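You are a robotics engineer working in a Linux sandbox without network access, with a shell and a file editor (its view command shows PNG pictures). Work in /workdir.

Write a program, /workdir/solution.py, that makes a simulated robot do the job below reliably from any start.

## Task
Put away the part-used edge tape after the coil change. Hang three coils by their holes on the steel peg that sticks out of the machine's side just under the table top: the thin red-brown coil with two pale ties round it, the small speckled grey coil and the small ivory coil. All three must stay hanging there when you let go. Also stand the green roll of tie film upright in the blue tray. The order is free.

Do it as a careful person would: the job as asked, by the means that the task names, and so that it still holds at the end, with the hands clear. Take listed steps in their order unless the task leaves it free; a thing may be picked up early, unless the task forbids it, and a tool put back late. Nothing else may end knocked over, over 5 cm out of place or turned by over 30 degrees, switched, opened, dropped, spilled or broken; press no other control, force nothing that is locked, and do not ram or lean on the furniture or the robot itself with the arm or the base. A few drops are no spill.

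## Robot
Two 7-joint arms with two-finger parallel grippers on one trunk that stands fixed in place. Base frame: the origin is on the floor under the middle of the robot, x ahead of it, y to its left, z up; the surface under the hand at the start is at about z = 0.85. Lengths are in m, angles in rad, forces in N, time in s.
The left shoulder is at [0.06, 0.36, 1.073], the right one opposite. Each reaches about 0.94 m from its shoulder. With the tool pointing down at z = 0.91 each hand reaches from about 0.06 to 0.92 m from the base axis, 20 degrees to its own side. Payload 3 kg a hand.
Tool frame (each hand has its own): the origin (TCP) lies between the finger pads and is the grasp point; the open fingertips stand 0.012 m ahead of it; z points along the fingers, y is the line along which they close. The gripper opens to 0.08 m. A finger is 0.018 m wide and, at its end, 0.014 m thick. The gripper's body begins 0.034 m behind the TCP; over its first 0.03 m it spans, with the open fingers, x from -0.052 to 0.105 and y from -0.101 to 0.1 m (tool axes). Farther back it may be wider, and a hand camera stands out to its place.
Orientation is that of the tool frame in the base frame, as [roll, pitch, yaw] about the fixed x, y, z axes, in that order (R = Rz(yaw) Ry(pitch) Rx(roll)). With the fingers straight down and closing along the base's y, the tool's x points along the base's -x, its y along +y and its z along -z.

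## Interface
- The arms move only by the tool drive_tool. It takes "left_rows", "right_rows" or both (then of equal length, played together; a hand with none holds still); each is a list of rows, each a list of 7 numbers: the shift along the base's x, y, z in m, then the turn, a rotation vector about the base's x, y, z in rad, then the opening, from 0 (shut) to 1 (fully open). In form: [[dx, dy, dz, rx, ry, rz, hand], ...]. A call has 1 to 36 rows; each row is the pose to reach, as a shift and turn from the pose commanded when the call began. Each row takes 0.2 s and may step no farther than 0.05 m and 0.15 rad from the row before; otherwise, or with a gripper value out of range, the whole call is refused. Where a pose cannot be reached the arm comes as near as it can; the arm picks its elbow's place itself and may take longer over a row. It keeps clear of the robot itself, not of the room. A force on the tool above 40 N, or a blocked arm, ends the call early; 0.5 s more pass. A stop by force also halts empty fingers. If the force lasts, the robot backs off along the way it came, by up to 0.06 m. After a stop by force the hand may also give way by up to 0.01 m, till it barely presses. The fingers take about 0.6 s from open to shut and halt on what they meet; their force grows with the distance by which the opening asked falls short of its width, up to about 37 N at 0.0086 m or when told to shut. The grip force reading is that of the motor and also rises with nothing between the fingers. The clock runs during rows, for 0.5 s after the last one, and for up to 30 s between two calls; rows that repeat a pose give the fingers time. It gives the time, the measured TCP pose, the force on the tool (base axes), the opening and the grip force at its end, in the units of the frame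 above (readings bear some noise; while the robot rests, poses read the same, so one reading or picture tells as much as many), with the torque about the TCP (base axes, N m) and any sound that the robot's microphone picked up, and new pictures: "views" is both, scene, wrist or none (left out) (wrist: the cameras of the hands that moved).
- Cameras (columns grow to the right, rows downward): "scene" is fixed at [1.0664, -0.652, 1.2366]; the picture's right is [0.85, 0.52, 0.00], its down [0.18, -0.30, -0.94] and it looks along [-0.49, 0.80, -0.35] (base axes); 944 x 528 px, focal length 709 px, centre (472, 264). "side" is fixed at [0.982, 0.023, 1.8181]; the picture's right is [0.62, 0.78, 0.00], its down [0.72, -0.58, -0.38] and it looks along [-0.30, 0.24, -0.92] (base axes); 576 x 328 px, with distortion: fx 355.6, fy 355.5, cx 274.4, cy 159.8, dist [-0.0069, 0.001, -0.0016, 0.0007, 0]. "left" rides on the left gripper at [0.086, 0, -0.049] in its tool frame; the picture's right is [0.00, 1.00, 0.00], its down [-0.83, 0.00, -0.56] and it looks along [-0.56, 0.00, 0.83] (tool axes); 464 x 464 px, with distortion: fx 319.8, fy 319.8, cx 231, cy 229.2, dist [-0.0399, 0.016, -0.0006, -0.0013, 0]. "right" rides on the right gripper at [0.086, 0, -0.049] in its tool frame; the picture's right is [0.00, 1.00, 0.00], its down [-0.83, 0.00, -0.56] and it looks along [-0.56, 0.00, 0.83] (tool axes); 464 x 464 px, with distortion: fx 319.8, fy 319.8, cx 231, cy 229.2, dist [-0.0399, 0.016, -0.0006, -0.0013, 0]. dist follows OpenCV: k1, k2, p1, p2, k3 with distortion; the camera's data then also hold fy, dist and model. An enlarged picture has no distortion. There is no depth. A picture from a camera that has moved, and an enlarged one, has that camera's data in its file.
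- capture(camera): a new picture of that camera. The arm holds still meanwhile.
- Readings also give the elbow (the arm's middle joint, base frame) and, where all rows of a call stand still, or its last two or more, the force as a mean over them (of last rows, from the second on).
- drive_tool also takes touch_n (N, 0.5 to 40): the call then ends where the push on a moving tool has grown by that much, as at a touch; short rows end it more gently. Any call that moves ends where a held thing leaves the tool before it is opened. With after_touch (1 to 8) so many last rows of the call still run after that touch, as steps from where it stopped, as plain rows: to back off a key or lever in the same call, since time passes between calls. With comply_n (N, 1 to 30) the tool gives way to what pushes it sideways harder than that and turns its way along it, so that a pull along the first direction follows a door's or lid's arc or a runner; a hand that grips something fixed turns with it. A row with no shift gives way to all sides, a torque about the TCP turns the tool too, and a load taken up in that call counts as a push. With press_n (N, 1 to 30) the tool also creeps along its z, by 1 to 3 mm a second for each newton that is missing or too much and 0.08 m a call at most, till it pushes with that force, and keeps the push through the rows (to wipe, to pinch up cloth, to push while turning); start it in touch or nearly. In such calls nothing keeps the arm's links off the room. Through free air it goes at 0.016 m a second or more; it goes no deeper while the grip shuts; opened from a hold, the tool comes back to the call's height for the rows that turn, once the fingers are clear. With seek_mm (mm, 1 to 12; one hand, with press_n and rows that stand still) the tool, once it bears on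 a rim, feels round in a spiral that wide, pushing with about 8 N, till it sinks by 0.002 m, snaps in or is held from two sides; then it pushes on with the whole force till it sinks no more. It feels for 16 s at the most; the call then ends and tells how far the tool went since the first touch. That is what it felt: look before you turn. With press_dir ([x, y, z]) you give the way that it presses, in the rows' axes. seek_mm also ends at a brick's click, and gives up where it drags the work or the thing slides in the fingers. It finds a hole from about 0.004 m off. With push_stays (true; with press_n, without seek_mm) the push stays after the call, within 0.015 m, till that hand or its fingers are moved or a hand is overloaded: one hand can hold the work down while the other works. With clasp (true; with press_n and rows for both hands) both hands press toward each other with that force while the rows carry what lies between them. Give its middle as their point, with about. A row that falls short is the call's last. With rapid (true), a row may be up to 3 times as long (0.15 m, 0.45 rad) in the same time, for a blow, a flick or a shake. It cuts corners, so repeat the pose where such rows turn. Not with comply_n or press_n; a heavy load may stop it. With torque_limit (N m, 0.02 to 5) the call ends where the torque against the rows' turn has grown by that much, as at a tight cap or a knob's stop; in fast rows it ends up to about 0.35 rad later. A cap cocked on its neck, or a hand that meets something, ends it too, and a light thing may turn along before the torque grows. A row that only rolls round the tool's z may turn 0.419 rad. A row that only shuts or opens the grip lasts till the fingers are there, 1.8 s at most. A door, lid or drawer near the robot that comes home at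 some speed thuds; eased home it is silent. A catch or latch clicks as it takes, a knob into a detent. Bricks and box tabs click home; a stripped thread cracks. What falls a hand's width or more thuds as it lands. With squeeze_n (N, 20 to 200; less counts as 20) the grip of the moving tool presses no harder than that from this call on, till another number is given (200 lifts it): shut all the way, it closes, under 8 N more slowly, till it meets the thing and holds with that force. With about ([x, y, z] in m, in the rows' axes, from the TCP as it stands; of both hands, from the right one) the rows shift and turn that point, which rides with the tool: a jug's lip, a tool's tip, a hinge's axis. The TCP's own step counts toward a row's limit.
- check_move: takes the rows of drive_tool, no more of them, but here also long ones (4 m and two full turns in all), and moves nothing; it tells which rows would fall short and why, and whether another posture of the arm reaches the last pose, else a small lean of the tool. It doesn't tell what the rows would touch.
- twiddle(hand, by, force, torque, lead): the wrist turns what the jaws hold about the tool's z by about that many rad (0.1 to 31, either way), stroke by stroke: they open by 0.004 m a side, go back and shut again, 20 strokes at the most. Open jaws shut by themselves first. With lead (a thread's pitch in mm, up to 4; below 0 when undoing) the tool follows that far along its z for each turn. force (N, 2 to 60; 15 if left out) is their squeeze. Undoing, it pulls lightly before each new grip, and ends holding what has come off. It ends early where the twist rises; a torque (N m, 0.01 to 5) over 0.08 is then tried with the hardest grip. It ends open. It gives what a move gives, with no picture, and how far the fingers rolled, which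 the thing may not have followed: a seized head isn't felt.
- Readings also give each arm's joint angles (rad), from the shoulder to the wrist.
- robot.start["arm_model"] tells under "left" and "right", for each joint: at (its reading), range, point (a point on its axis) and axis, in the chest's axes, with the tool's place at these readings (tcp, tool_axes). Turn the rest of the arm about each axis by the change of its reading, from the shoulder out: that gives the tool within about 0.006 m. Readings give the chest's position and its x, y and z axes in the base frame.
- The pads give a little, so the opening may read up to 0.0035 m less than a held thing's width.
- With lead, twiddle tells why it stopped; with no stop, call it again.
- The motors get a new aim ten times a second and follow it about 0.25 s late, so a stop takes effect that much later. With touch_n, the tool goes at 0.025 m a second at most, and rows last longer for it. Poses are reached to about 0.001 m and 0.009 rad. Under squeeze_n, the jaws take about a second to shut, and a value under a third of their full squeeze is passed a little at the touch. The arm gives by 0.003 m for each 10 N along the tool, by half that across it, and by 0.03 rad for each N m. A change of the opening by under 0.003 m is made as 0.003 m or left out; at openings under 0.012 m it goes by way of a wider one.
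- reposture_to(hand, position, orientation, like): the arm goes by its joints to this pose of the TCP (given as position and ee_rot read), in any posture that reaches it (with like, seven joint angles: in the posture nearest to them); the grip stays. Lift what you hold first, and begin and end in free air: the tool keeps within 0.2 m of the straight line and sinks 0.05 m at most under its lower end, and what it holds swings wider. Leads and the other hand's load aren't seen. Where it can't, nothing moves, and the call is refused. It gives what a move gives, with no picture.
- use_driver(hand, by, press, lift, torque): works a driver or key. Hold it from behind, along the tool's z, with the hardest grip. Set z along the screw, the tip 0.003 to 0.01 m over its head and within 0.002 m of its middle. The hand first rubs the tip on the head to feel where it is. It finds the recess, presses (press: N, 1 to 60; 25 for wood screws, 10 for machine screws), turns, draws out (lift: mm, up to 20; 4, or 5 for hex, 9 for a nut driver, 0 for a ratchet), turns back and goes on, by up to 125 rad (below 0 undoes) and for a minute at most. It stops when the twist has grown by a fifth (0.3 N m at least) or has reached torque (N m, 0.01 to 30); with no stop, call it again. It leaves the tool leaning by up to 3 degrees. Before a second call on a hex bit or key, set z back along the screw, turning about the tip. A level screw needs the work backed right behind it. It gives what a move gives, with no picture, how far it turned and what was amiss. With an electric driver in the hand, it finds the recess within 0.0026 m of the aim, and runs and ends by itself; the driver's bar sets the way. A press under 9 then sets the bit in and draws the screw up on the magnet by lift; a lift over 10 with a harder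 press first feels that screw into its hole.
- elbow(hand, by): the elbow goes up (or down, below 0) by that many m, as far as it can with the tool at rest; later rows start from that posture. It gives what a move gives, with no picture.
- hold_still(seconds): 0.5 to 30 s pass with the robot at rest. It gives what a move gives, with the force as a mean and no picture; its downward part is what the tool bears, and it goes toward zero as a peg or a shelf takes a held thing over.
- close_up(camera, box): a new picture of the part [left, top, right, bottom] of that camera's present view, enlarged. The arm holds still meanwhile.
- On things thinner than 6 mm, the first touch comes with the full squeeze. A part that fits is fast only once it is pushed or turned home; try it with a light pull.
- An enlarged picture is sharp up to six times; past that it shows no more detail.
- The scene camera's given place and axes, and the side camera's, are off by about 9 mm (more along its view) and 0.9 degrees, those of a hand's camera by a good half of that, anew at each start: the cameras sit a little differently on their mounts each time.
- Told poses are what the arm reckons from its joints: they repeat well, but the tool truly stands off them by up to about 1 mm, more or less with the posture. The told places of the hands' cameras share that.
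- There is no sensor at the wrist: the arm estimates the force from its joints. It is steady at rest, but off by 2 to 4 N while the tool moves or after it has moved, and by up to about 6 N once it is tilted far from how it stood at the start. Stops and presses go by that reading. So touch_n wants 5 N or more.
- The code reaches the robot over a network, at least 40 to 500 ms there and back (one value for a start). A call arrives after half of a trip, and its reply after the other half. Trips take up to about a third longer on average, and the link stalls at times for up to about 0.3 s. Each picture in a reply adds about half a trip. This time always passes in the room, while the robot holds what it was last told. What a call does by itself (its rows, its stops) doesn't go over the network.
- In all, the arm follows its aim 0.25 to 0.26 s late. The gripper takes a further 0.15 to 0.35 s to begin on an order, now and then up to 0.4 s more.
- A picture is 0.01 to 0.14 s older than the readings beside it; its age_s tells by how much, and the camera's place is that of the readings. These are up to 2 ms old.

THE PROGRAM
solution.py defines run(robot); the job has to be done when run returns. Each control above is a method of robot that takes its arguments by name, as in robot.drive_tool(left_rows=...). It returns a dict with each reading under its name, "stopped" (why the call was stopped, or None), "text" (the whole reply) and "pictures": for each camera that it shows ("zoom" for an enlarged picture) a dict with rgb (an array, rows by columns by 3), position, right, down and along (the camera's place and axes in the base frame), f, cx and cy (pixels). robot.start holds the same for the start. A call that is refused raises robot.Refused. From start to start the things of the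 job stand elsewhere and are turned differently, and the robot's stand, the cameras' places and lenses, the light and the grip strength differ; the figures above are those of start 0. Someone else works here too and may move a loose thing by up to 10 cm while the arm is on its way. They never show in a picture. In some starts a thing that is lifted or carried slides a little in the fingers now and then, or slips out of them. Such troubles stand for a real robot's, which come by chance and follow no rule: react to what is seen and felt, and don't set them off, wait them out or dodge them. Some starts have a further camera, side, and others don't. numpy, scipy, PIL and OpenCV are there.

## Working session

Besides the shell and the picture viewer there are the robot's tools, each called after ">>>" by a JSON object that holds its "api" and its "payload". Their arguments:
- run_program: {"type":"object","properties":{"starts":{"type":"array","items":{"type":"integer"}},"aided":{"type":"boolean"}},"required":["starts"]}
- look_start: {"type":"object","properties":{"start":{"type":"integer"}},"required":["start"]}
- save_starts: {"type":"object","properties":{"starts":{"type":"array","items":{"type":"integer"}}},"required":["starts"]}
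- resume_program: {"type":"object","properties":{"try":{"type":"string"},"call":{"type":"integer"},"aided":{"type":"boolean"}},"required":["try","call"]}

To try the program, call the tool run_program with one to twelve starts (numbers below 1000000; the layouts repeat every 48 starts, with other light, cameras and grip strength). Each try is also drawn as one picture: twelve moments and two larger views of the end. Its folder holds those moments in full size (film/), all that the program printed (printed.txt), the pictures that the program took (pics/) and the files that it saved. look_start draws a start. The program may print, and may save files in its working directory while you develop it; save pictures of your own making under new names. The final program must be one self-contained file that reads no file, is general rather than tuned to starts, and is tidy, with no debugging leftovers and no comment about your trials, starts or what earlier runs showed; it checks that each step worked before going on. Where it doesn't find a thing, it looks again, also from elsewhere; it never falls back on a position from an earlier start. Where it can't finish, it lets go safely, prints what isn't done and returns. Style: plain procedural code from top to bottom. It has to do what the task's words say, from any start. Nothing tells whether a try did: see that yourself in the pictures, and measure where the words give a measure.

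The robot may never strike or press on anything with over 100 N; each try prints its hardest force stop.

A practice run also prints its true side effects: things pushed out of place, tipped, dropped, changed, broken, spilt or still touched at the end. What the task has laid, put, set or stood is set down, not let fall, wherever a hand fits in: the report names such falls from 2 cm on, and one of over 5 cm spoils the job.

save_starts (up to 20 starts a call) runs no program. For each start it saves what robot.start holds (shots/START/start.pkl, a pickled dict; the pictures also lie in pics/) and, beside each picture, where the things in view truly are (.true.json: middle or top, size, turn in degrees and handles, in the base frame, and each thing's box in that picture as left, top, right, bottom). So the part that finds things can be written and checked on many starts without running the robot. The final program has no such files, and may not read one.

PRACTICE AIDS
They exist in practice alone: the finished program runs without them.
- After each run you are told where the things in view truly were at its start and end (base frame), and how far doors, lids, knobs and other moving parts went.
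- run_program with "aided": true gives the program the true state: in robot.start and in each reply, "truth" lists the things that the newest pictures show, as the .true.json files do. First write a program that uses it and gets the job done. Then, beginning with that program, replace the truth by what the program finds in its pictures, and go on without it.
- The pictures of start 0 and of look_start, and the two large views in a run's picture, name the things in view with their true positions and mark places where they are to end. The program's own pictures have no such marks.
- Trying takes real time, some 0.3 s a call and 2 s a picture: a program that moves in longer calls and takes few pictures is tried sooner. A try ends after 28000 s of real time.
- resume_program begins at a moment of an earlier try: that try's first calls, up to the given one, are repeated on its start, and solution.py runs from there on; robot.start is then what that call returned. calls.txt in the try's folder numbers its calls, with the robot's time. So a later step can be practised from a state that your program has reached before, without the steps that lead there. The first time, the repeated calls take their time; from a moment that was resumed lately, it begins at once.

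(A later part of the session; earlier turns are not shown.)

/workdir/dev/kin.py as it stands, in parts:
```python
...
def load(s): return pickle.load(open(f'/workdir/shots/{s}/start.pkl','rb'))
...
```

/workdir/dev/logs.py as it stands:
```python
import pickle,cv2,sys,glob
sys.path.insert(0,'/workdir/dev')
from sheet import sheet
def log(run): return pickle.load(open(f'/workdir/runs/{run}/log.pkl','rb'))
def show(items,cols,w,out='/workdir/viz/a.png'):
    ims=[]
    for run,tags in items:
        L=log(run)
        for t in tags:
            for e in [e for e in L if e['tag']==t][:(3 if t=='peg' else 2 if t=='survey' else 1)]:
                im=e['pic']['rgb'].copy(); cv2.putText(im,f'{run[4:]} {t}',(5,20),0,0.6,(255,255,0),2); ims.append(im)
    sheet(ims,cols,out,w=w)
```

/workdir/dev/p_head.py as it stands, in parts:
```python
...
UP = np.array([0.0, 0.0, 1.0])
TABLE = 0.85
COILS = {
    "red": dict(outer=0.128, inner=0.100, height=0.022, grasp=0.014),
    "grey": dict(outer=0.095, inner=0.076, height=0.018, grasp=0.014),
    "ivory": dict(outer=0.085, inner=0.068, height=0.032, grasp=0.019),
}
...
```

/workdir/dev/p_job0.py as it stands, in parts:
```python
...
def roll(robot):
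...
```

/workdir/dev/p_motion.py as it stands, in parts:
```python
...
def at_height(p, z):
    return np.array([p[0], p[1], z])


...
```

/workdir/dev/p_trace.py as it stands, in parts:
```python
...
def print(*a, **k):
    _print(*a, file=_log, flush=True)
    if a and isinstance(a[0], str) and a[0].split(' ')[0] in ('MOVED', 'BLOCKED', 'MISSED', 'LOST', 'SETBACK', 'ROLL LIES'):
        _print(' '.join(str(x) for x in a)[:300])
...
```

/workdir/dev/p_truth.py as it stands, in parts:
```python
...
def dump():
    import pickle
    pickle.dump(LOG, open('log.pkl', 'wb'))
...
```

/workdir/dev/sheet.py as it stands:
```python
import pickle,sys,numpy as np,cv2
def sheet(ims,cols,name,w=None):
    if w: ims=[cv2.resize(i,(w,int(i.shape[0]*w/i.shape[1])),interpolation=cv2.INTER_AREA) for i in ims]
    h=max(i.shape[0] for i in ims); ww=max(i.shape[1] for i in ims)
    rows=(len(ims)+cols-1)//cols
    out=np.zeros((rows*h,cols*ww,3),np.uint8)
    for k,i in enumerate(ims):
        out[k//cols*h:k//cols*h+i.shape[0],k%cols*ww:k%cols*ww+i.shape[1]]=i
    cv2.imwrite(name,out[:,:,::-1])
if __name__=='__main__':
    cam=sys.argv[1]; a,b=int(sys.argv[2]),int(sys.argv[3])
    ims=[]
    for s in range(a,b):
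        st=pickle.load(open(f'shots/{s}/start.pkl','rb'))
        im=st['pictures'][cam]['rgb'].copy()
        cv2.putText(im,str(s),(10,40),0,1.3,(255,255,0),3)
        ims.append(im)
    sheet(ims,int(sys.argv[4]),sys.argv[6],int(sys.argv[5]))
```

>>> {"api": "run_program", "payload": {"starts": [3,51], "aided": true}}

```text
start 3: the program ran to its end; ended at 275 s after 163 calls; force stops 0; side effects: none; picture: runs/010_start3/film.png
truly, at the start (base frame, m): red-brown tape coil middle [0.525, 0.197, 0.861], turned 57.0 degrees; coil peg top [0.578, -0.129, 0.757], turned -45.0 degrees; small grey tape coil middle [0.721, -0.019, 0.859], turned -25.0 degrees; small ivory tape coil middle [0.847, 0.256, 0.866], turned -37.0 degrees; green tie film roll middle [0.92, 0.501, 0.886], turned -154.0 degrees; offcut tray top [0.696, 0.441, 0.854], turned -16.0 degrees; tape offcut middle [0.683, 0.405, 0.854], turned -15.0 degrees; blue offcut tray middle [0.696, 0.441, 0.872], turned -16.0 degrees; tape offcut middle [0.701, 0.427, 0.854], turned -15.0 degrees; tape offcut middle [0.7, 0.454, 0.854], turned -15.0 degrees; tape offcut middle [0.719, 0.476, 0.854], turned -16.0 degrees
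truly, at the end (base frame, m): red-brown tape coil middle [0.601, -0.106, 0.656], turned 136.0 degrees; coil peg top [0.578, -0.129, 0.757], turned -45.0 degrees; small grey tape coil middle [0.587, -0.12, 0.681], turned 128.0 degrees; small ivory tape coil middle [0.562, -0.145, 0.692], turned 13.0 degrees; green tie film roll middle [0.696, 0.441, 0.891], turned -157.0 degrees; offcut tray top [0.696, 0.441, 0.854], turned -16.0 degrees
LOST ivory 0.326, 1.37]
right_position: [0.3801, -0.4199, 1.15]
right_ee_rot: [-3.141, 0.004, 3.14]
right_wrist_force: [-0.2, 1.3, -0.8]
right_torque: [-0.1, 0.01, 0.03]
right_grip_width: 0.08
right_grip_force: 0.0
right_joint angles: [-0.187, -0.752, 0.0, 2.545, 0.002, 1.347, -0.185]
right_elbow: [
SETBACK lost
LOST ivory 39, 0.2649, 1.3681]
right_position: [0.625, 0.1416, 0.9454]
right_ee_rot: [-3.14, -0.002, -0.845]
right_wrist_force: [0.1, 0.0, 0.0]
right_torque: [0.13, -0.22, 0.01]
right_grip_width: 0.0
right_grip_force: 28.5
right_joint angles: [0.681, 0.796, 0.07, 1.203, -0.056, 1.143, -1.545]
right_
SETBACK lost

start 51: the program ran to its end; ended at 259 s after 147 calls; force stops 0; side effects: none; picture: runs/010_start51/film.png
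truly, at the start (base frame, m): red-brown tape coil middle [0.525, 0.197, 0.861], turned 57.0 degrees; coil peg top [0.578, -0.129, 0.757], turned -45.0 degrees; small grey tape coil middle [0.721, -0.019, 0.859], turned -25.0 degrees; small ivory tape coil middle [0.847, 0.256, 0.866], turned -37.0 degrees; green tie film roll middle [0.92, 0.502, 0.886], turned -154.0 degrees; offcut tray top [0.696, 0.441, 0.854], turned -15.0 degrees; tape offcut middle [0.683, 0.406, 0.854], turned -15.0 degrees; blue offcut tray middle [0.696, 0.441, 0.872], turned -15.0 degrees; tape offcut middle [0.701, 0.427, 0.854], turned -15.0 degrees; tape offcut middle [0.7, 0.455, 0.854], turned -15.0 degrees; tape offcut middle [0.718, 0.476, 0.854], turned -15.0 degrees; part label middle [0.976, -0.184, 0.868], turned -135.0 degrees; oak drawer panel middle [0.976, -0.184, 0.859], turned -135.0 degrees; hard felt pad middle [0.933, 0.043, 0.862], turned -55.0 degrees
truly, at the end (base frame, m): red-brown tape coil middle [0.606, -0.101, 0.655], turned 136.0 degrees; coil peg top [0.578, -0.129, 0.757], turned -45.0 degrees; small grey tape coil middle [0.591, -0.116, 0.68], turned 127.0 degrees; small ivory tape coil middle [0.562, -0.145, 0.693], turned -25.0 degrees; green tie film roll middle [0.697, 0.441, 0.891], turned -156.0 degrees; offcut tray top [0.696, 0.441, 0.854], turned -15.0 degrees
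```

```bash
cd /workdir && grep -v '^right_\|^left_\|^chest\|joints allow' runs/010_start3/trace.txt | grep -B3 -A2 '^LOST\|HELD top red' | cut -c1-200; for s in 3 51; do grep -B1 'HELD gripped' runs/010_start$s/trace.txt | grep -o 'w 0.* g[0-9]*' | tr '\n' ' '; echo; done
```

```text
HELD gripped red [  -7. -113.    3.] tilt 0 yaw 59.0
  r t31 p 0.452 0.109 0.951 e 1.2/0.009 q 0.68 0.33 0.20 1.95 -0.09 0.87 -1.51 F -1 1 -6 T -0.55 0.08 -0.10 w 0.0278 g34  
  r t35 p 0.493 -0.285 1.000 e 0.5/0.005 q 0.33 -0.23 -0.16 2.52 -0.04 0.85 -2.15 F -0 1 -6 T -0.48 0.28 -0.02 w 0.0278 g34  
HELD top red [  -8. -112.    4.] tilt 1 yaw 56.0
  r t43 p 0.504 -0.274 0.762 e 0.4/0.011 q 0.01 0.65 -0.18 2.29 1.49 1.31 -0.78 F 4 -2 -3 T -0.25 -0.22 0.22 w 0.0278 g34  
  r t48 p 0.561 -0.308 0.703 e 0.7/0.004 q -0.26 0.93 0.01 2.24 2.10 1.49 -0.04 F 4 -4 -4 T -0.60 -0.31 0.50 w 0.0278 g34  
--
HELD gripped ivory [-5. 75.  3.] tilt 0 yaw -40.0
  l t136 p 0.771 0.266 0.929 e 0.5/0.002 q 0.09 0.67 0.05 1.46 -0.04 1.01 -1.55 F -0 0 -2 T -0.06 -0.01 -0.01 w 0.0168 g39  
  l t138 p 0.575 0.193 0.929 e 104.2/0.108 q 0.15 0.18 0.16 2.24 -0.05 0.72 -1.57 F -1 1 0 T -0.14 -0.13 0.00 w 0.0000 g28 stopped in row 10 (left hand): the held thing left the tool; the commanded po
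LOST ivory 0.326, 1.37]
stopped in row 10 (left hand): the held thing left the tool; the commanded pose is now the measured one
{'name': 'small ivory tape coil', 'centre': [0.682, 0.193, 0.866], 'size': [0.17, 0.17, 0.032], 'yaw': -50.0, 'tilt': 0, 'foot_top_z': [0.85, 0.882]}
--
  r t157 p 0.625 0.142 0.869 e 0.3/0.003 q 0.69 0.89 0.06 1.23 -0.05 1.02 -1.54 F -1 -0 1 T 0.09 -0.10 -0.02 w 0.0186 g38  
HELD gripped ivory [  1. -76.   3.] tilt 0 yaw -50.0
  r t159 p 0.625 0.142 0.945 e 4.6/0.003 q 0.68 0.80 0.07 1.20 -0.06 1.14 -1.54 F 0 0 0 T 0.13 -0.22 0.01 w 0.0000 g28 stopped in row 7 (right hand): the held thing left the tool; the commanded pose i
LOST ivory 39, 0.2649, 1.3681]
stopped in row 7 (right hand): the held thing left the tool; the commanded pose is now the measured one
{'name': 'small ivory tape coil', 'centre': [0.681, 0.19, 0.866], 'size': [0.17, 0.17, 0.032], 'yaw': -50.0, 'tilt': 0, 'foot_top_z': [0.85, 0.882]}
w 0.0281 g36 w 0.0174 g39 w 0.0168 g39 w 0.0186 g38 w 0.0186 g39 w 0.0586 g24 w 0.0603 g23 
w 0.0287 g31 w 0.0175 g32 w 0.0172 g32 w 0.0168 g32 w 0.0587 g25 w 0.0604 g26 
```

```bash
cd /workdir && python - <<'EOF'
import sys; sys.path.insert(0,'dev')
from logs import *
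show([(r,['survey','peg']) for r in ('009_start0','009_start4','009_start5','009_start8','009_start9')],5,330)
EOF
cat runs/009_start0/pics/002_right.json; python -c "
import pickle
L=pickle.load(open('/workdir/runs/009_start0/log.pkl','rb'))
print({k:(v if k!='rgb' else v.shape) for k,v in L[0]['pic'].items()})"
```

```text
{"position": [0.314, -0.0997, 1.3501], "right": [-0.0014, 1.0, -0.0014], "down": [0.8265, 0.0019, 0.5629], "along": [0.5629, -0.0003, -0.8265], "f": 319.8, "cx": 231.0, "cy": 229.2, "fy": 319.8, "dist": [-0.0399, 0.016, -0.0006, -0.0013, 0], "model": "radial", "age_s": 0.039}{'position': array([ 0.314 , -0.0997,  1.3501]), 'right': array([-0.0014,  1.    , -0.0014]), 'down': array([0.8265, 0.0019, 0.5629]), 'along': array([ 5.629e-01, -3.000e-04, -8.265e-01]), 'f': 319.8, 'cx': 231.0, 'cy': 229.2, 'fy': 319.8, 'dist': array([-0.0399,  0.016 , -0.0006, -0.0013,  0.    ]), 'model': 'radial', 'age_s': 0.039, 'rgb': (464, 464, 3)}
```

View /workdir/viz/a.png

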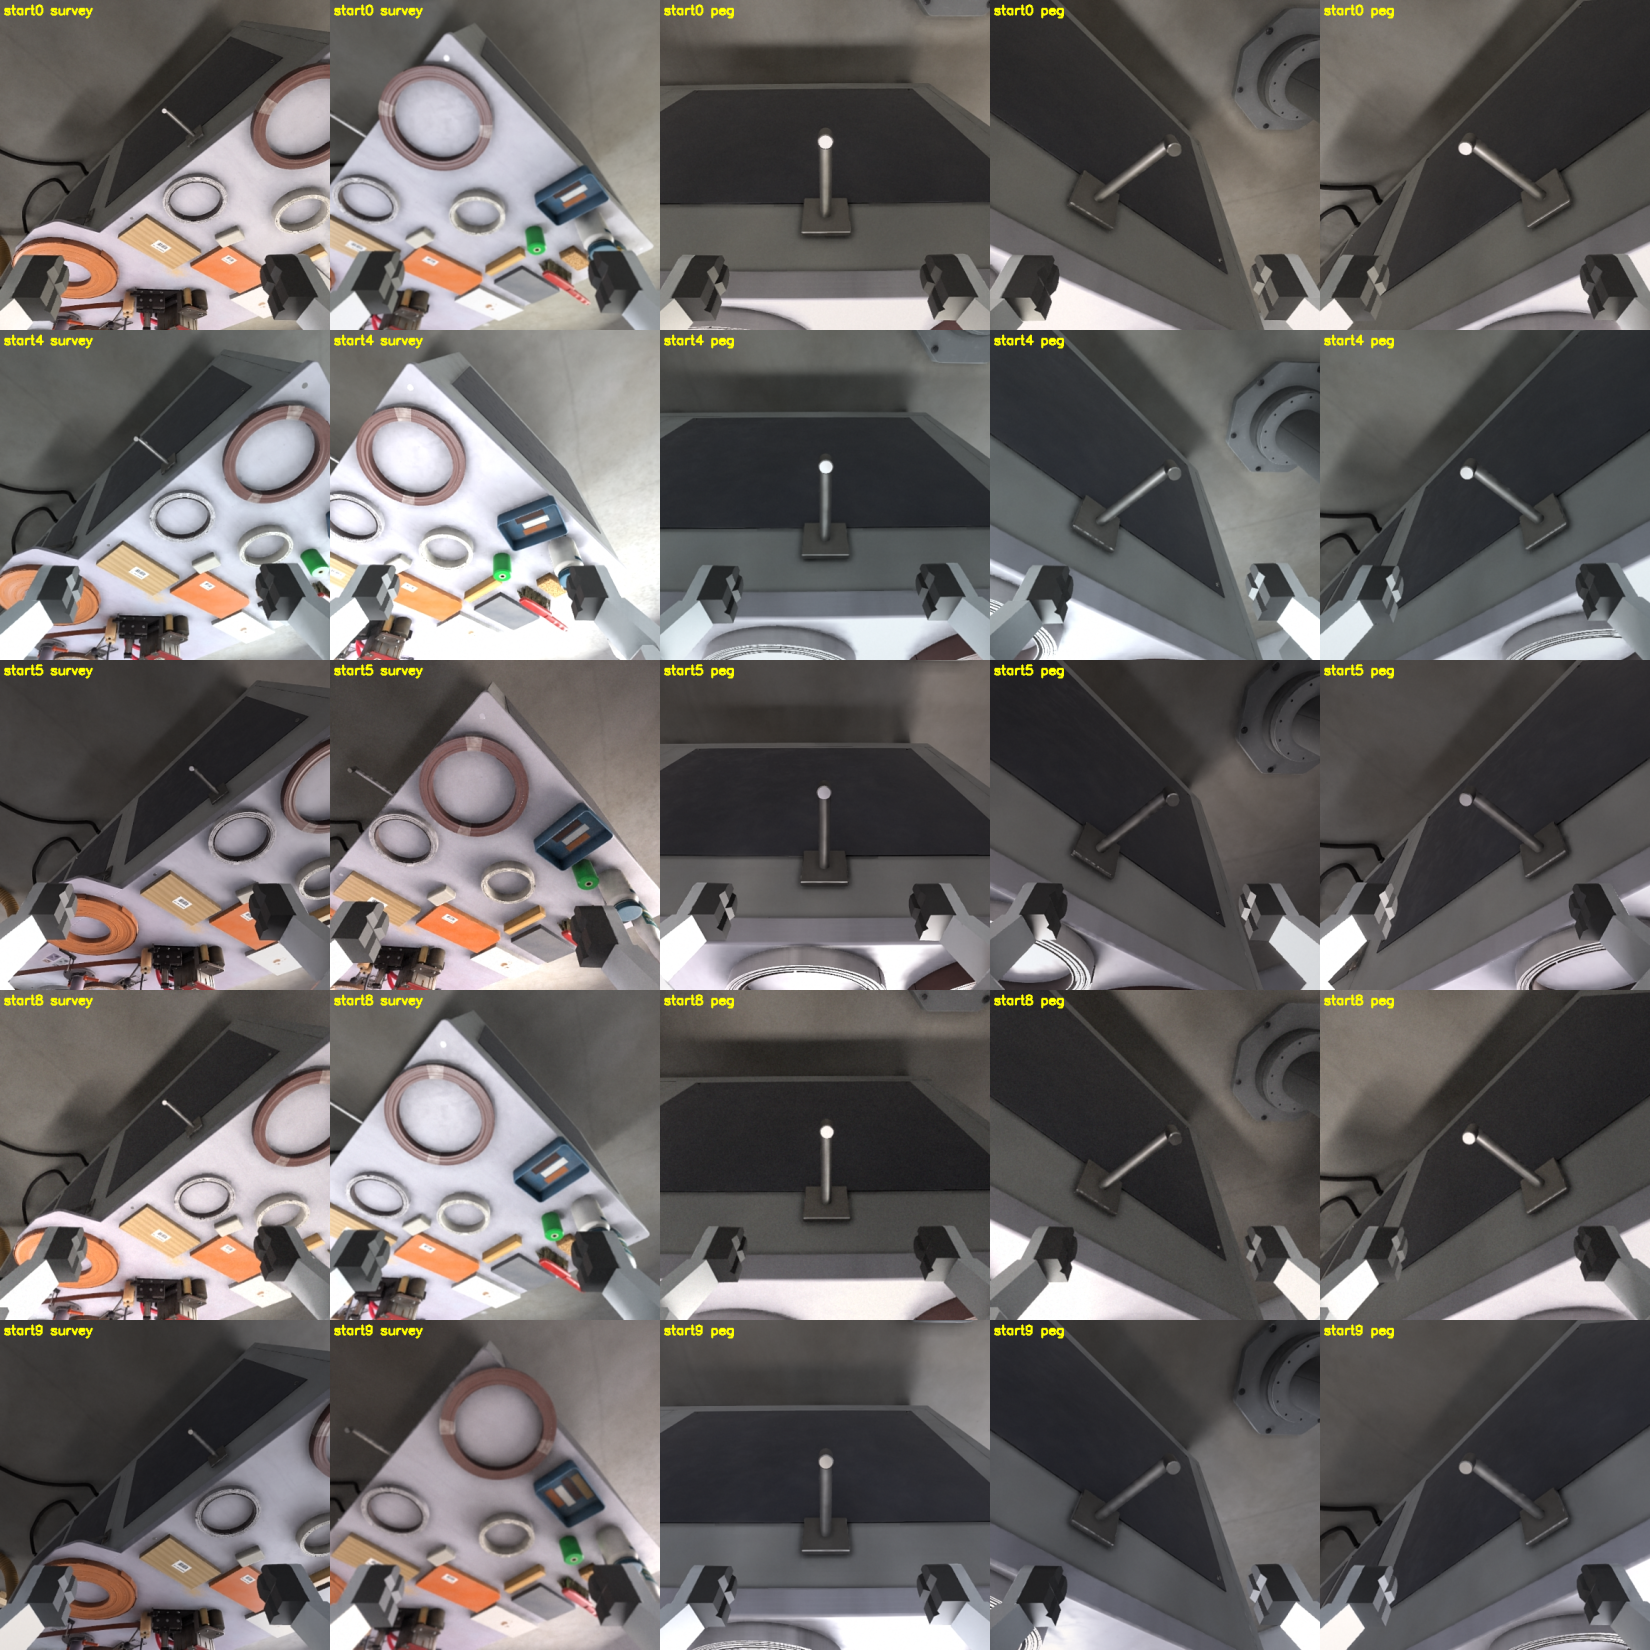

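```bash
cd /workdir && cat > dev/p_see.py <<'EOF'


# ---------------------------------------------------------------- pictures

def project(pic, points):
    """Pixels of points in the base frame; points behind the camera land far outside."""
    local = (points - pic["position"]) @ np.column_stack([pic["right"], pic["down"], pic["along"]])
    x, y = np.moveaxis(np.clip(local[..., :2] / np.maximum(local[..., 2:], 1e-4), -2, 2), -1, 0)
    k1, k2, p1, p2, k3 = pic["dist"]
    r2 = x * x + y * y
    gain = 1 + r2 * (k1 + r2 * (k2 + r2 * k3))
    return np.stack([pic["cx"] + pic["f"] * (x * gain + 2 * p1 * x * y + p2 * (r2 + 2 * x * x)),
                     pic["cy"] + pic["fy"] * (y * gain + 2 * p2 * x * y + p1 * (r2 + 2 * y * y))], -1)


def cast(pic, pixels, z):
    """The points at height z that show at these pixels."""
    lens = np.array([[pic["f"], 0, pic["cx"]], [0, pic["fy"], pic["cy"]], [0, 0, 1]])
    flat = cv2.undistortPoints(np.array(pixels, float).reshape(-1, 1, 2), lens, np.array(pic["dist"]))[:, 0]
    rays = flat @ np.array([pic["right"], pic["down"]]) + pic["along"]
    return pic["position"] + rays * ((z - pic["position"][2]) / np.minimum(rays[:, 2:], -1e-3))


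def sample(image, pixels):
    """The image's values at these pixels (rows of points), 0 outside it."""
    return cv2.remap(image, pixels.astype(np.float32), None, cv2.INTER_LINEAR)


def clear_of_fingers(pic, gap):
    """1 where the picture shows the room, 0 on the hand's own fingers and along the border."""
    clear = np.zeros(pic["rgb"].shape[:2], np.float32)
    clear[3:-3, 3:-3] = 1
    p, axes = pic["tool"]
    for side in (-1, 1):
        corners = [(x, side * (gap / 2 + y), z) for x in (-0.013, 0.013)
                   for y, z in ((-0.003, 0.015), (0.018, 0.015), (0.032, -0.02), (0.032, -0.034), (-0.003, -0.034))]
        cv2.fillConvexPoly(clear, cv2.convexHull(project(pic, p + corners @ axes.T).astype(np.int32)), 0)
    return clear


def edges(pic, blur):
    """Per pixel the direction across an edge, as a doubled angle, of length 0 (no edge) to 1."""
    image = cv2.GaussianBlur(np.log(pic["rgb"].astype(np.float32) + 25), (0, 0), blur)
    gx, gy = (cv2.Sobel(image, -1, dx, 1 - dx) * blur / 8 for dx in (1, 0))
    xx, xy, yy = (gx * gx).mean(2), (gx * gy).mean(2), (gy * gy).mean(2)
    return np.dstack([xx - yy, 2 * xy]) / (xx + yy + EDGE ** 2)[..., None] * pic["clear"][..., None]


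def climb(score, start, spread, rounds=8):
    """The best-scoring set of numbers near `start`, by trying ever closer round the best so far."""
    scatter = np.random.default_rng(0).uniform(-1, 1, (rounds, 60 * len(start), len(start)))
    scatter[:, 0] = 0
    best = np.array(start, float)
    for i in range(rounds):
        tries = best + scatter[i] * spread * 0.6 ** i
        scores = score(tries)
        best = tries[np.argmax(scores)]
    return best, scores.max()
EOF
cat > dev/vlib.py <<'EOF'
import sys,glob,pickle,os,time
sys.path.insert(0,'/workdir/dev')
from sheet import sheet
for f in os.environ.get('PARTS','p_head p_motion p_see').split(): exec(open(f'/workdir/dev/{f}.py').read())
np.set_printoptions(precision=3,suppress=True,linewidth=200)
NAMES = {'red': 'red-brown tape coil', 'grey': 'small grey tape coil', 'ivory': 'small ivory tape coil', 'roll': 'green tie film roll', 'tray': 'offcut tray', 'peg': 'coil peg'}
def log(run):
    L=pickle.load(open(f'/workdir/runs/{run}/log.pkl','rb'))
    for e in L:
        e['run']=run; pic=e['pic']; pic['tool']=e['pose']; pic['clear']=clear_of_fingers(pic,e['width'])
    return L
def runs(pat='0*'): return sorted(p.split('/')[-2] for p in glob.glob(f'/workdir/runs/{pat}/log.pkl'))
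def tr(e,name,seen=False):
    t={t['name']:t for t in e['truth']} if seen else e['known']
    t=t.get(NAMES.get(name,name))
    return None if t is None else np.array(t.get('centre',t.get('top')))
def draw(im,px,col=(255,0,255),scale=1):
    for x,y in px.reshape(-1,2)*scale+(scale-1)/2:
        if 0<=x<im.shape[1] and 0<=y<im.shape[0]: cv2.circle(im,(int(round(x)),int(round(y))),1 if scale>1 else 0,col,-1)
def label(im,s): cv2.putText(im,s,(5,18),0,0.55,(255,255,0),2); return im
EOF
python - <<'EOF'
exec(open('dev/vlib.py').read())
EDGE=0.02
print(runs())
ims=[]
for run,tags in (('009_start4',['survey','hover red','hover ivory']),('009_start9',['hover grey','hover ivory','low grey'])):
    L=log(run)
    for t in tags:
        e=[e for e in L if e['tag']==t][-1]; pic=e['pic']
        im=(pic['rgb']*(0.6+0.4*pic['clear'][...,None])).astype(np.uint8)
        a=np.linspace(0,2*np.pi,40); c=np.c_[np.cos(a),np.sin(a),0*a]
        for n,k in COILS.items():
            C=tr(e,n)
            if C[2]<0.8: continue
            for r in (k['outer'],k['inner']):
                draw(im,project(pic,at_height(C,TABLE+k['height'])+r*c),(255,0,0))
        ims.append(label(im,run+t))
        D=edges(pic,1.0 if t=='survey' else 1.5); m=(np.linalg.norm(D,axis=2)*255).astype(np.uint8)
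        ims.append(np.dstack([m]*3))
sheet(ims,4,'viz/a.png')
EOF
```

```text
['007_start1', '008_start1', '008_start7', '009_start0', '009_start10', '009_start11', '009_start12', '009_start13', '009_start2', '009_start3', '009_start4', '009_start5', '009_start6', '009_start8', '009_start9', '010_start3', '010_start51']
```

View /workdir/viz/a.png

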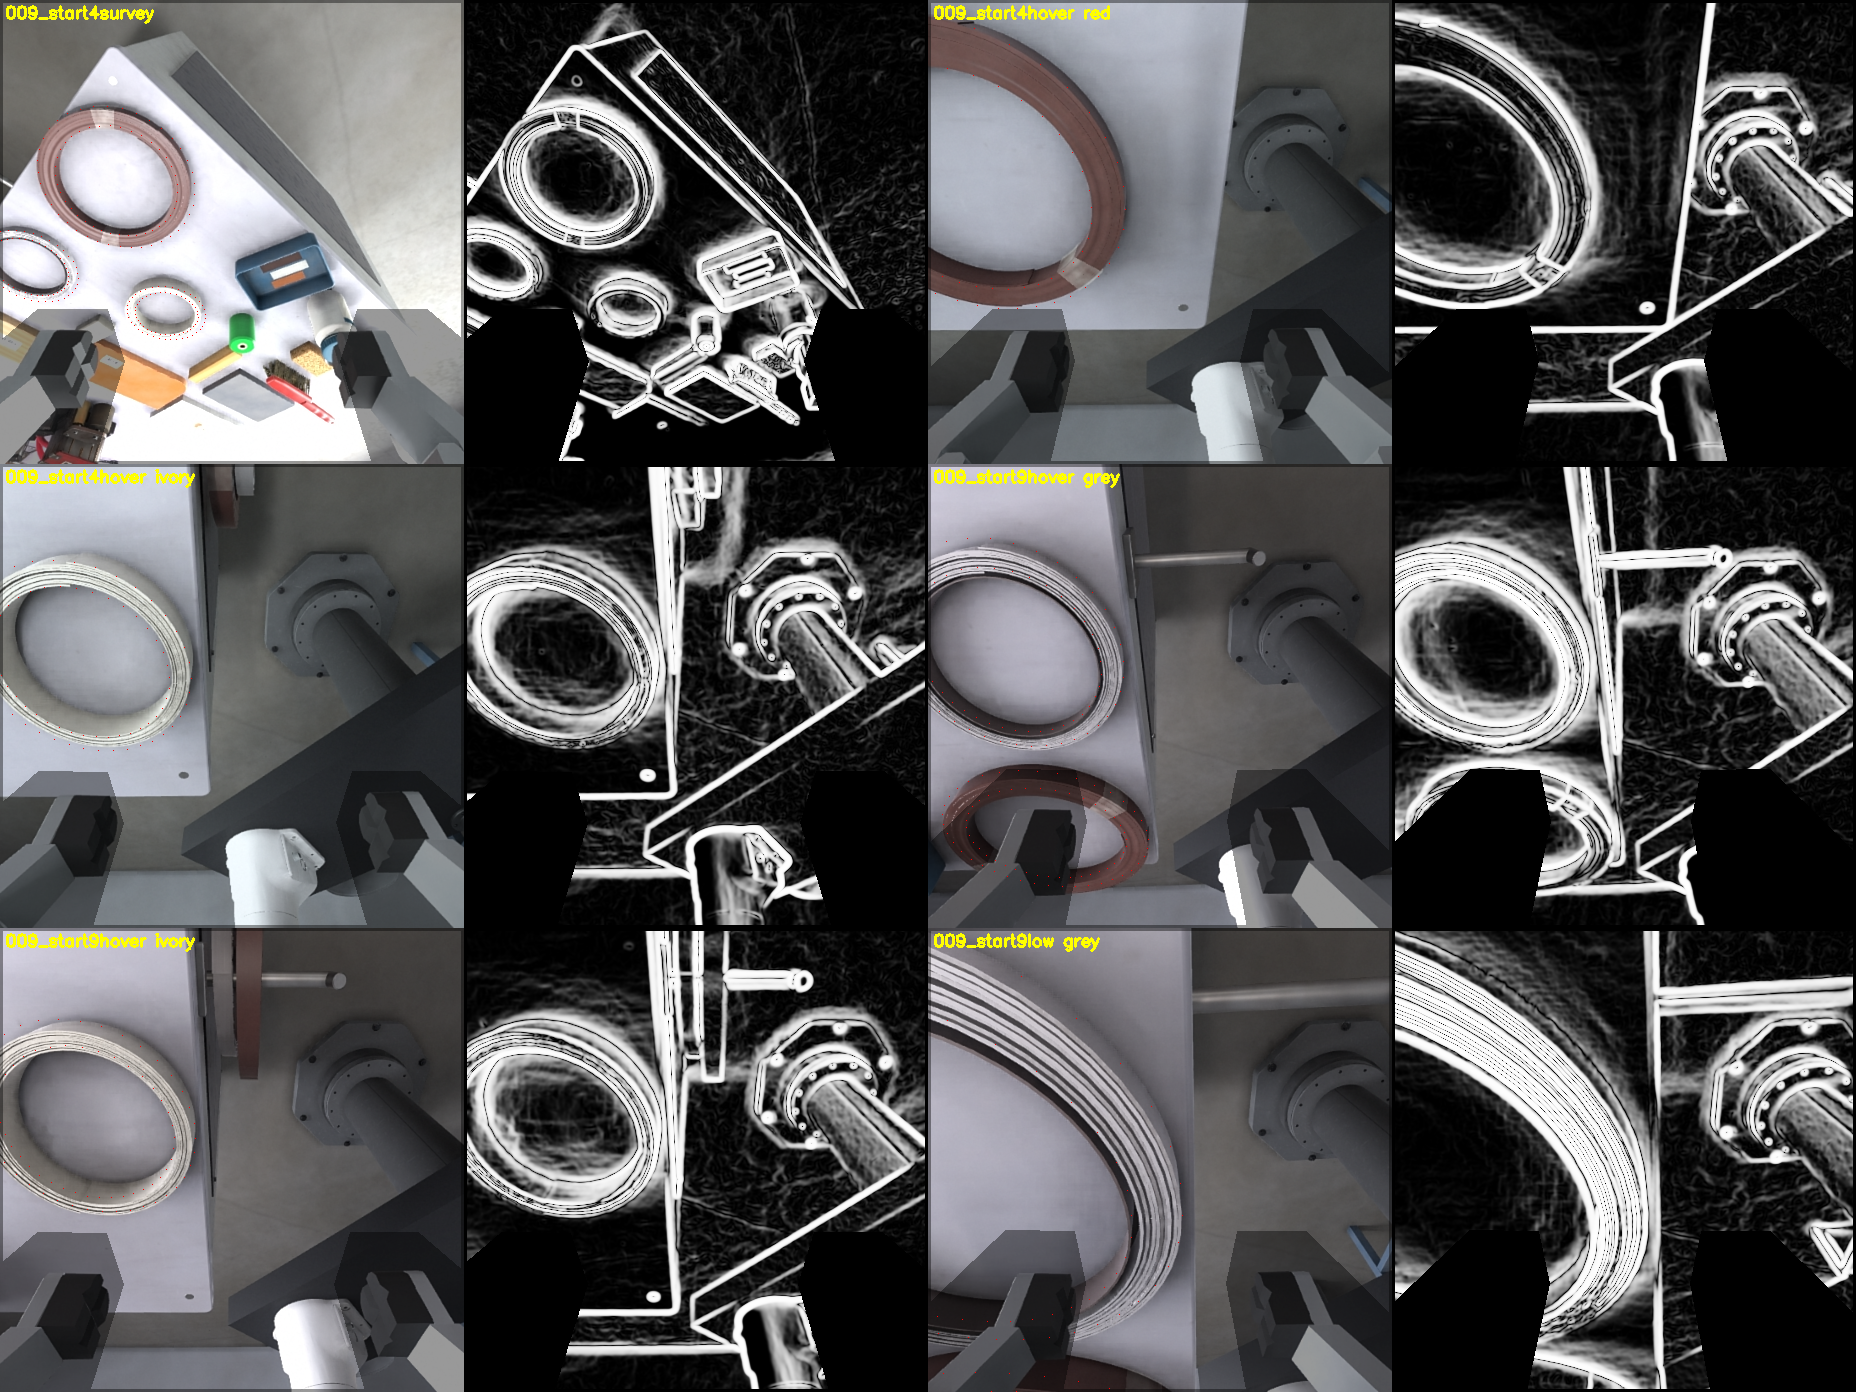

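```bash
cd /workdir && python - <<'EOF'
s=open('dev/p_see.py').read()
a=s.index('def edges('); b=s.index('def climb(')
s=s[:a]+'''def edges(pic, blur):
    """Per pixel the direction across a sharp edge, as a doubled angle, of length 0 (no edge) to 1."""
    image = np.log(pic["rgb"].astype(np.float32) + 25)
    grey = image.mean(2, keepdims=True)
    image = grey + CHROMA * (image - grey)
    image = cv2.GaussianBlur(image, (0, 0), blur) - cv2.GaussianBlur(image, (0, 0), WIDE * blur)
    gx, gy = (cv2.Sobel(image, -1, dx, 1 - dx) * blur / 8 for dx in (1, 0))
    xx, xy, yy = (gx * gx).mean(2), (gx * gy).mean(2), (gy * gy).mean(2)
    return np.dstack([xx - yy, 2 * xy]) / (xx + yy + EDGE ** 2)[..., None] * pic["clear"][..., None]


'''+s[b:]+'''

def ring_score(pic, field, margin, ring, tops, normals=UP, count=48):
    """How well rings with their upper faces here match the picture's edges, from 0 to 1."""
    normals = np.reshape(normals, (-1, 1, 3))
    across = np.cross(normals, pic["right"])
    across /= np.linalg.norm(across, axis=2, keepdims=True)
    angles = np.linspace(0, 2 * np.pi, count, endpoint=False)[:, None]
    spokes = np.cos(angles) * across + np.sin(angles) * np.cross(normals, across)
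    total, seen = 0, 0
    for radius, side in ((ring["outer"], 1), (ring["inner"], -1)):
        for depth in (0, ring["height"]):
            points = tops[:, None] + radius * spokes - depth * normals
            wall_shows = side * np.sum((pic["position"] - points) * spokes, 2) > 0
            pixels = project(pic, points)
            step = np.roll(pixels, -1, 1) - np.roll(pixels, 1, 1)
            off = side * step[..., ::-1] * (-1, 1) / (np.linalg.norm(step, axis=2, keepdims=True) + 1e-9)
            doubled = np.stack([off[..., 0] ** 2 - off[..., 1] ** 2, 2 * off[..., 0] * off[..., 1]], 2)
            on, beside = (np.sum(sample(field, at) * doubled, 2) for at in (pixels, pixels + margin * off))
            weight = sample(pic["clear"], pixels) * (wall_shows if depth else 1 - INSIDE * wall_shows)
            total += np.sum(weight * (on - np.maximum(beside, 0) * (wall_shows == bool(depth))), 1)
            seen += np.sum(weight, 1)
    return total / (seen + 0.3 * count)
'''
open('dev/p_see.py','w').write(s)
EOF
cat > dev/t_ring.py <<'EOF'
exec(open('dev/vlib.py').read())
EDGE,CHROMA,WIDE,INSIDE,MARG=[float(x) for x in sys.argv[1:6]]
res={}
for run in runs():
    for e in log(run):
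        tag=e['tag'].split()[0]
        if tag not in('survey','hover','low') or 'roll' in e['tag']: continue
        pic=e['pic']
        for n,k in COILS.items():
            if tag!='survey' and n not in e['tag']: continue
            C=tr(e,n,True)
            if C is None or C[2]<0.8: continue
            top=at_height(C,TABLE+k['height'])
            a=np.linspace(0,2*np.pi,40); c=np.c_[np.cos(a),np.sin(a),0*a]
            vis=sample(pic['clear'],project(pic,top+k['outer']*c)[None]).mean()
            if vis<(0.6 if tag=='survey' else 0.15): continue
            dist=(pic['position'][2]-top[2])/0.83
            blur=max(1.0,0.001*pic['f']/dist)
            F=edges(pic,blur)
            out=[]
            for m,kk in COILS.items():
                if m!=n and {m,n}!={'grey','ivory'}: continue
                t0=cast(pic,project(pic,top),TABLE+kk['height'])[0] if tag!='low' else at_height(top,TABLE+kk['height'])
                best,sc=climb(lambda t:ring_score(pic,F,MARG*blur,kk,t0+np.c_[t,0*t[:,0]]),[0,0],0.02)
                if m==n: r=(np.r_[best,0]@e['pose'][1],sc)
                else: out.append(sc)
            res.setdefault((tag,n),[]).append((run,e['hand'],r[0][:2]*1000,r[1],max(out+[0])))
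for key,v in sorted(res.items()):
    err=np.array([x[2] for x in v]); sc=np.array([x[3] for x in v]); o=np.array([x[4] for x in v])
    print('%-7s%-6s n=%2d'%(*key,len(v)),'mean',err.mean(0).round(1),'sd',err.std(0).round(1),'max',np.abs(err).max(0).round(1),'score min %.2f med %.2f'%(sc.min(),np.median(sc)),'other max %.2f, min lead %.2f'%(o.max(),(sc-o).min()))
pickle.dump(res,open('viz/res.pkl','wb'))
EOF
time python dev/t_ring.py 0.03 3 3 0.5 3
```

```text
hover  grey   n=20 mean [-4.3 -2.3] sd [6.3 4.8] max [15.7 13. ] score min 0.20 med 0.28 other max 0.28, min lead -0.05
hover  ivory  n=36 mean [-0.9 -0.8] sd [4.7 5.3] max [ 9.8 13.2] score min 0.15 med 0.24 other max 0.22, min lead -0.03
hover  red    n=21 mean [-1.9 -2.1] sd [3.7 3.6] max [8.  8.3] score min 0.21 med 0.30 other max 0.00, min lead 0.21
low    grey   n=17 mean [-4.3 -2.8] sd [5.9 5.3] max [14.3 17.6] score min 0.26 med 0.31 other max 0.33, min lead -0.02
low    ivory  n=35 mean [-1.  -0.6] sd [4.6 4.4] max [12.3 12. ] score min 0.18 med 0.29 other max 0.24, min lead -0.01
low    red    n=20 mean [-4.1 -2.3] sd [4.3 3.8] max [11.4 12.2] score min 0.17 med 0.28 other max 0.00, min lead 0.17
survey grey   n=30 mean [-3.8 -2.5] sd [6. 5.] max [13.9 11.1] score min 0.27 med 0.39 other max 0.39, min lead -0.07
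survey ivory  n=21 mean [-1.7 -2.1] sd [6.6 5.5] max [13. 15.] score min 0.21 med 0.32 other max 0.22, min lead 0.06
survey red    n=27 mean [ 0.5 -1.5] sd [4.7 4.9] max [11.8 13.1] score min 0.27 med 0.40 other max 0.00, min lead 0.27
real	0m19.219s
user	0m18.394s
sys	0m0.445s
```

```bash
cd /workdir && cat > dev/t_over.py <<'EOF'
exec(open('dev/vlib.py').read())
EDGE,CHROMA,WIDE,INSIDE,MARG=0.03,3,3,0.5,3
ims=[]
for run,tags in (('009_start4',['hover red','hover ivory','hover grey']),('009_start9',['hover ivory'])):
    L=log(run)
    for t in tags:
        e=[e for e in L if e['tag']==t][-1]; pic=e['pic']; n=t.split()[1]; k=COILS[n]
        top=at_height(tr(e,n),TABLE+k['height'])
        blur=max(1.0,0.001*pic['f']/((pic['position'][2]-top[2])/0.83)); F=edges(pic,blur)
        best,sc=climb(lambda t:ring_score(pic,F,MARG*blur,k,top+np.c_[t,0*t[:,0]]),[0,0],0.02)
        top=top+np.r_[best,0]
        im=cv2.resize(pic['rgb'],None,fx=2.5,fy=2.5,interpolation=cv2.INTER_CUBIC)
        a=np.linspace(0,2*np.pi,60); c=np.c_[np.cos(a),np.sin(a),0*a]
        for r in (k['outer'],k['inner']):
            draw(im,project(pic,top+r*c),(255,0,0),2.5); draw(im,project(pic,top+r*c-k['height']*UP),(0,0,255),2.5)
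        ims.append(label(im[80:800,:640].copy(),run+t+' %.2f'%sc))
sheet(ims,2,'viz/a.png')
EOF
python dev/t_over.py
```

```text
(no output)
```

View /workdir/viz/a.png

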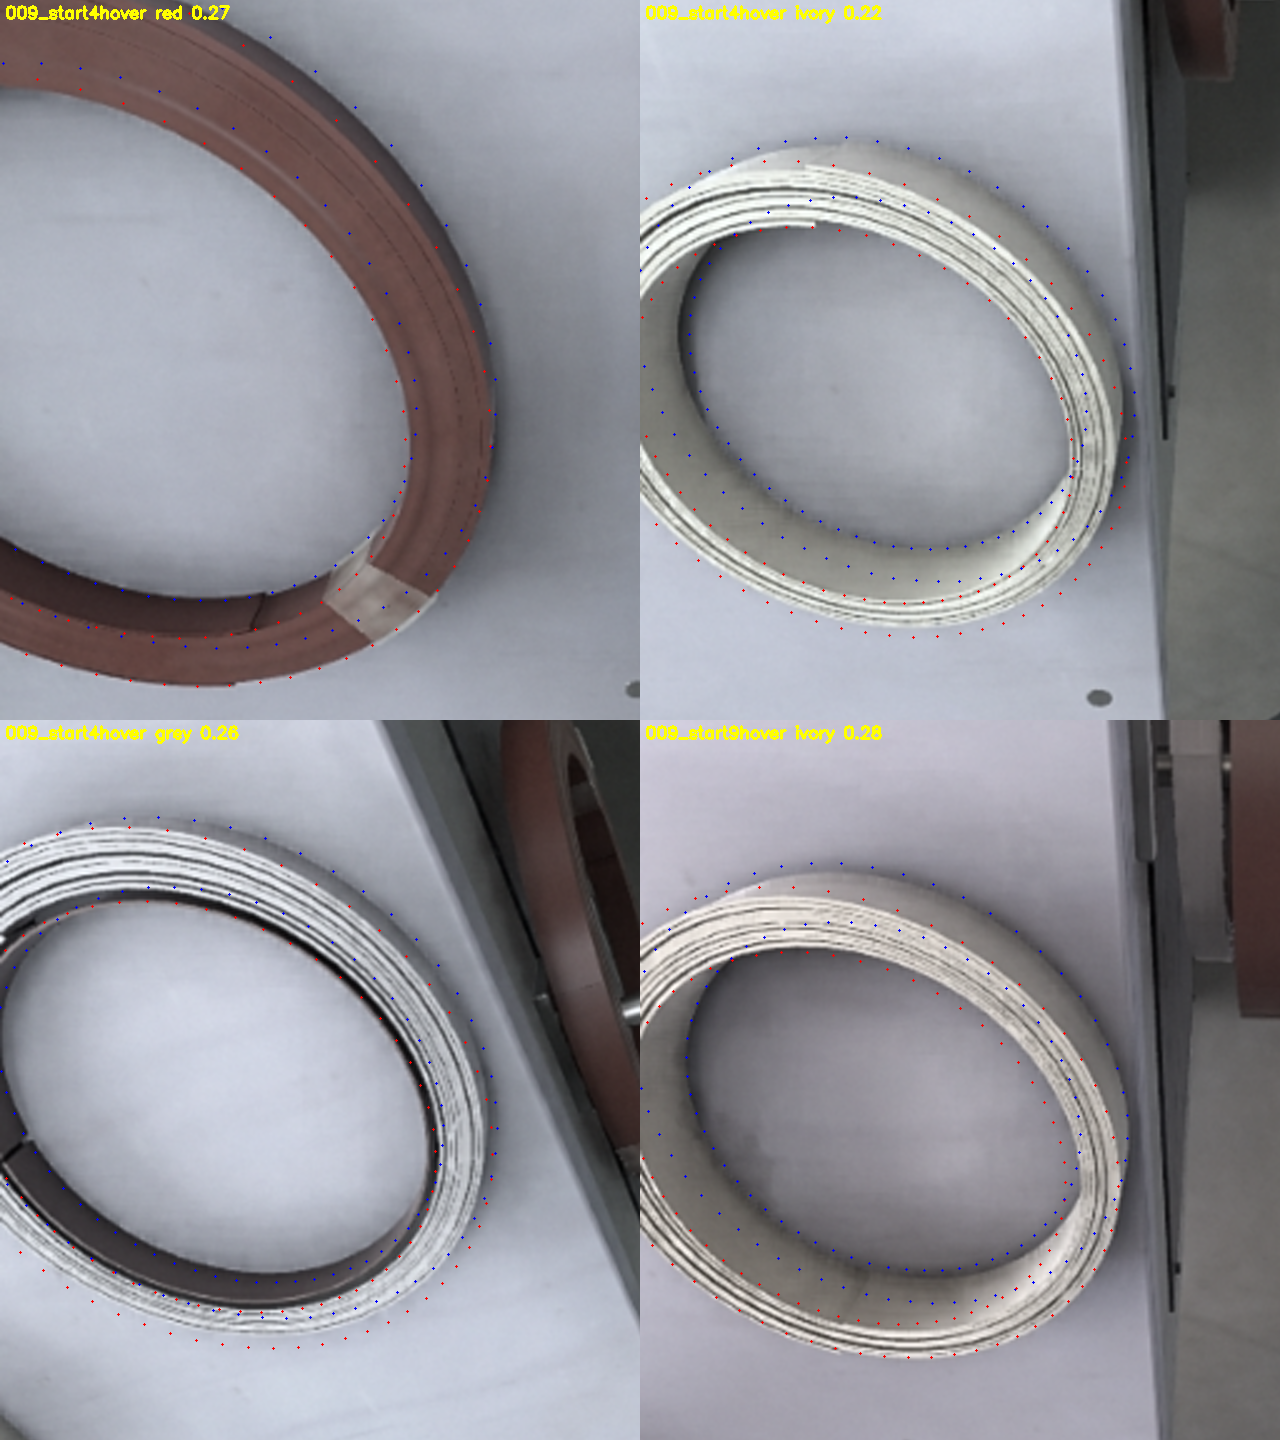

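```bash
cd /workdir && cat > dev/t_dims.py <<'EOF'
exec(open('dev/vlib.py').read())
EDGE,CHROMA,WIDE,INSIDE,MARG=0.03,3,3,0.5,3
import itertools
data={}
for run in runs()[::2]:
    for e in log(run):
        if not e['tag'].startswith('hover') or 'roll' in e['tag']: continue
        n=e['tag'].split()[1]
        if sum(x[0]==run for x in data.get(n,[]))>=1: continue
        data.setdefault(n,[]).append((run,e))
for n,v in data.items():
    k=COILS[n]
    for sign in (1,-1):
        tab={}
        for do,di in itertools.product((0,1.5,3,4.5),(0,1.5,3)):
            if sign<0 and (do,di)!=(3,1.5): continue
            kk=dict(k,outer=k['outer']-do/1000,inner=k['inner']+di/1000); S=[]
            for run,e in v:
                pic=e['pic']; top=at_height(tr(e,n),TABLE+k['height'])
                blur=max(1.0,0.001*pic['f']/((pic['position'][2]-top[2])/0.83))
                if 'F' not in e: e['F']=edges(pic,blur)
                S.append(climb(lambda t:ring_score(pic,e['F'],sign*MARG*blur,kk,top+np.c_[t,0*t[:,0]]),[0,0],0.015,6)[1])
            tab[do,di]=round(float(np.mean(S)),2)
        print(n,sign,tab)
EOF
python dev/t_dims.py
```

```text
red 1 {(0, 0): 0.3, (0, 1.5): 0.25, (0, 3): 0.19, (1.5, 0): 0.31, (1.5, 1.5): 0.21, (1.5, 3): 0.16, (3, 0): 0.24, (3, 1.5): 0.19, (3, 3): 0.17, (4.5, 0): 0.17, (4.5, 1.5): 0.17, (4.5, 3): 0.15}
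red -1 {(3, 1.5): 0.24}
grey 1 {(0, 0): 0.29, (0, 1.5): 0.25, (0, 3): 0.26, (1.5, 0): 0.29, (1.5, 1.5): 0.25, (1.5, 3): 0.26, (3, 0): 0.29, (3, 1.5): 0.26, (3, 3): 0.25, (4.5, 0): 0.28, (4.5, 1.5): 0.26, (4.5, 3): 0.26}
grey -1 {(3, 1.5): 0.23}
ivory 1 {(0, 0): 0.25, (0, 1.5): 0.22, (0, 3): 0.19, (1.5, 0): 0.24, (1.5, 1.5): 0.21, (1.5, 3): 0.19, (3, 0): 0.22, (3, 1.5): 0.21, (3, 3): 0.19, (4.5, 0): 0.22, (4.5, 1.5): 0.21, (4.5, 3): 0.19}
ivory -1 {(3, 1.5): 0.24}
```

```bash
cd /workdir && python - <<'EOF'
s=open('dev/p_see.py').read()
a=s.index('def edges('); b=s.index('def climb(')
s=s[:a]+'''def gradients(image, blur):
    """How strongly the colour changes at each pixel, and across which doubled angle."""
    image = cv2.GaussianBlur(image, (0, 0), blur)
    gx, gy = (cv2.Sobel(image, -1, dx, 1 - dx) / 8 for dx in (1, 0))
    xx, xy, yy = (gx * gx).mean(2), (gx * gy).mean(2), (gy * gy).mean(2)
    return np.sqrt(xx + yy), np.dstack([xx - yy, 2 * xy]) / (xx + yy + 1e-12)[..., None]


def edges(pic, blur):
    """Per pixel the direction across a sharp edge, as a doubled angle, of length 0 (no edge) to 1."""
    image = np.log(pic["rgb"].astype(np.float32) + 25)
    grey = image.mean(2, keepdims=True)
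    image = grey + CHROMA * (image - grey)
    fine, direction = gradients(image, blur)
    sharp = np.maximum(fine - gradients(image, WIDE * blur)[0], 0) * blur
    return direction * (pic["clear"] * sharp / (sharp + EDGE))[..., None]


'''+s[b:]
open('dev/p_see.py','w').write(s)
EOF
sed -i 's/^EDGE,CHROMA,WIDE,INSIDE,MARG=0.03/EDGE,CHROMA,WIDE,INSIDE,MARG=0.008/' dev/t_dims.py dev/t_over.py; python dev/t_dims.py
```

```text
red 1 {(0, 0): 0.49, (0, 1.5): 0.38, (0, 3): 0.27, (1.5, 0): 0.45, (1.5, 1.5): 0.32, (1.5, 3): 0.27, (3, 0): 0.35, (3, 1.5): 0.32, (3, 3): 0.3, (4.5, 0): 0.3, (4.5, 1.5): 0.3, (4.5, 3): 0.26}
red -1 {(3, 1.5): 0.35}
grey 1 {(0, 0): 0.34, (0, 1.5): 0.28, (0, 3): 0.26, (1.5, 0): 0.35, (1.5, 1.5): 0.28, (1.5, 3): 0.26, (3, 0): 0.31, (3, 1.5): 0.28, (3, 3): 0.28, (4.5, 0): 0.29, (4.5, 1.5): 0.28, (4.5, 3): 0.28}
grey -1 {(3, 1.5): 0.33}
ivory 1 {(0, 0): 0.32, (0, 1.5): 0.28, (0, 3): 0.3, (1.5, 0): 0.31, (1.5, 1.5): 0.31, (1.5, 3): 0.29, (3, 0): 0.31, (3, 1.5): 0.32, (3, 3): 0.26, (4.5, 0): 0.31, (4.5, 1.5): 0.27, (4.5, 3): 0.22}
ivory -1 {(3, 1.5): 0.36}
```

```bash
cd /workdir && cat > dev/t_polar.py <<'EOF'
exec(open('dev/vlib.py').read())
EDGE,CHROMA,WIDE,INSIDE,MARG=0.008,3,3,0.5,3
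ims=[]
for run in ('009_start4','009_start9','009_start2'):
    L=log(run)
    for t in ['hover red','hover ivory','hover grey']:
        e=[e for e in L if e['tag']==t][-1]; pic=e['pic']; n=t.split()[1]; k=COILS[n]
        top=at_height(tr(e,n),TABLE+k['height'])
        blur=max(1.0,0.001*pic['f']/((pic['position'][2]-top[2])/0.83)); F=edges(pic,blur)
        best,sc=climb(lambda t:ring_score(pic,F,MARG*blur,k,top+np.c_[t,0*t[:,0]]),[0,0],0.02)
        top=top+np.r_[best,0]
        a=np.linspace(0,2*np.pi,440); c=np.c_[np.cos(a),np.sin(a),0*a]
        rs=np.linspace(k['inner']-0.015,k['inner']+0.04,221)
        px=project(pic,top+rs[:,None,None]*c)
        im=sample(pic['rgb'],px); m=sample(np.linalg.norm(F,axis=2),px); m=np.dstack([(m*255).astype(np.uint8)]*3)
        for i in (im,m):
            for r in (k['inner'],k['outer']): i[int(round((r-rs[0])*4000)),::6]=(255,0,0)
        ims.append(np.vstack([label(im,run+t+' %.2f'%sc),m]))
sheet(ims,3,'viz/a.png')
EOF
python dev/t_polar.py
```

```text
(no output)
```

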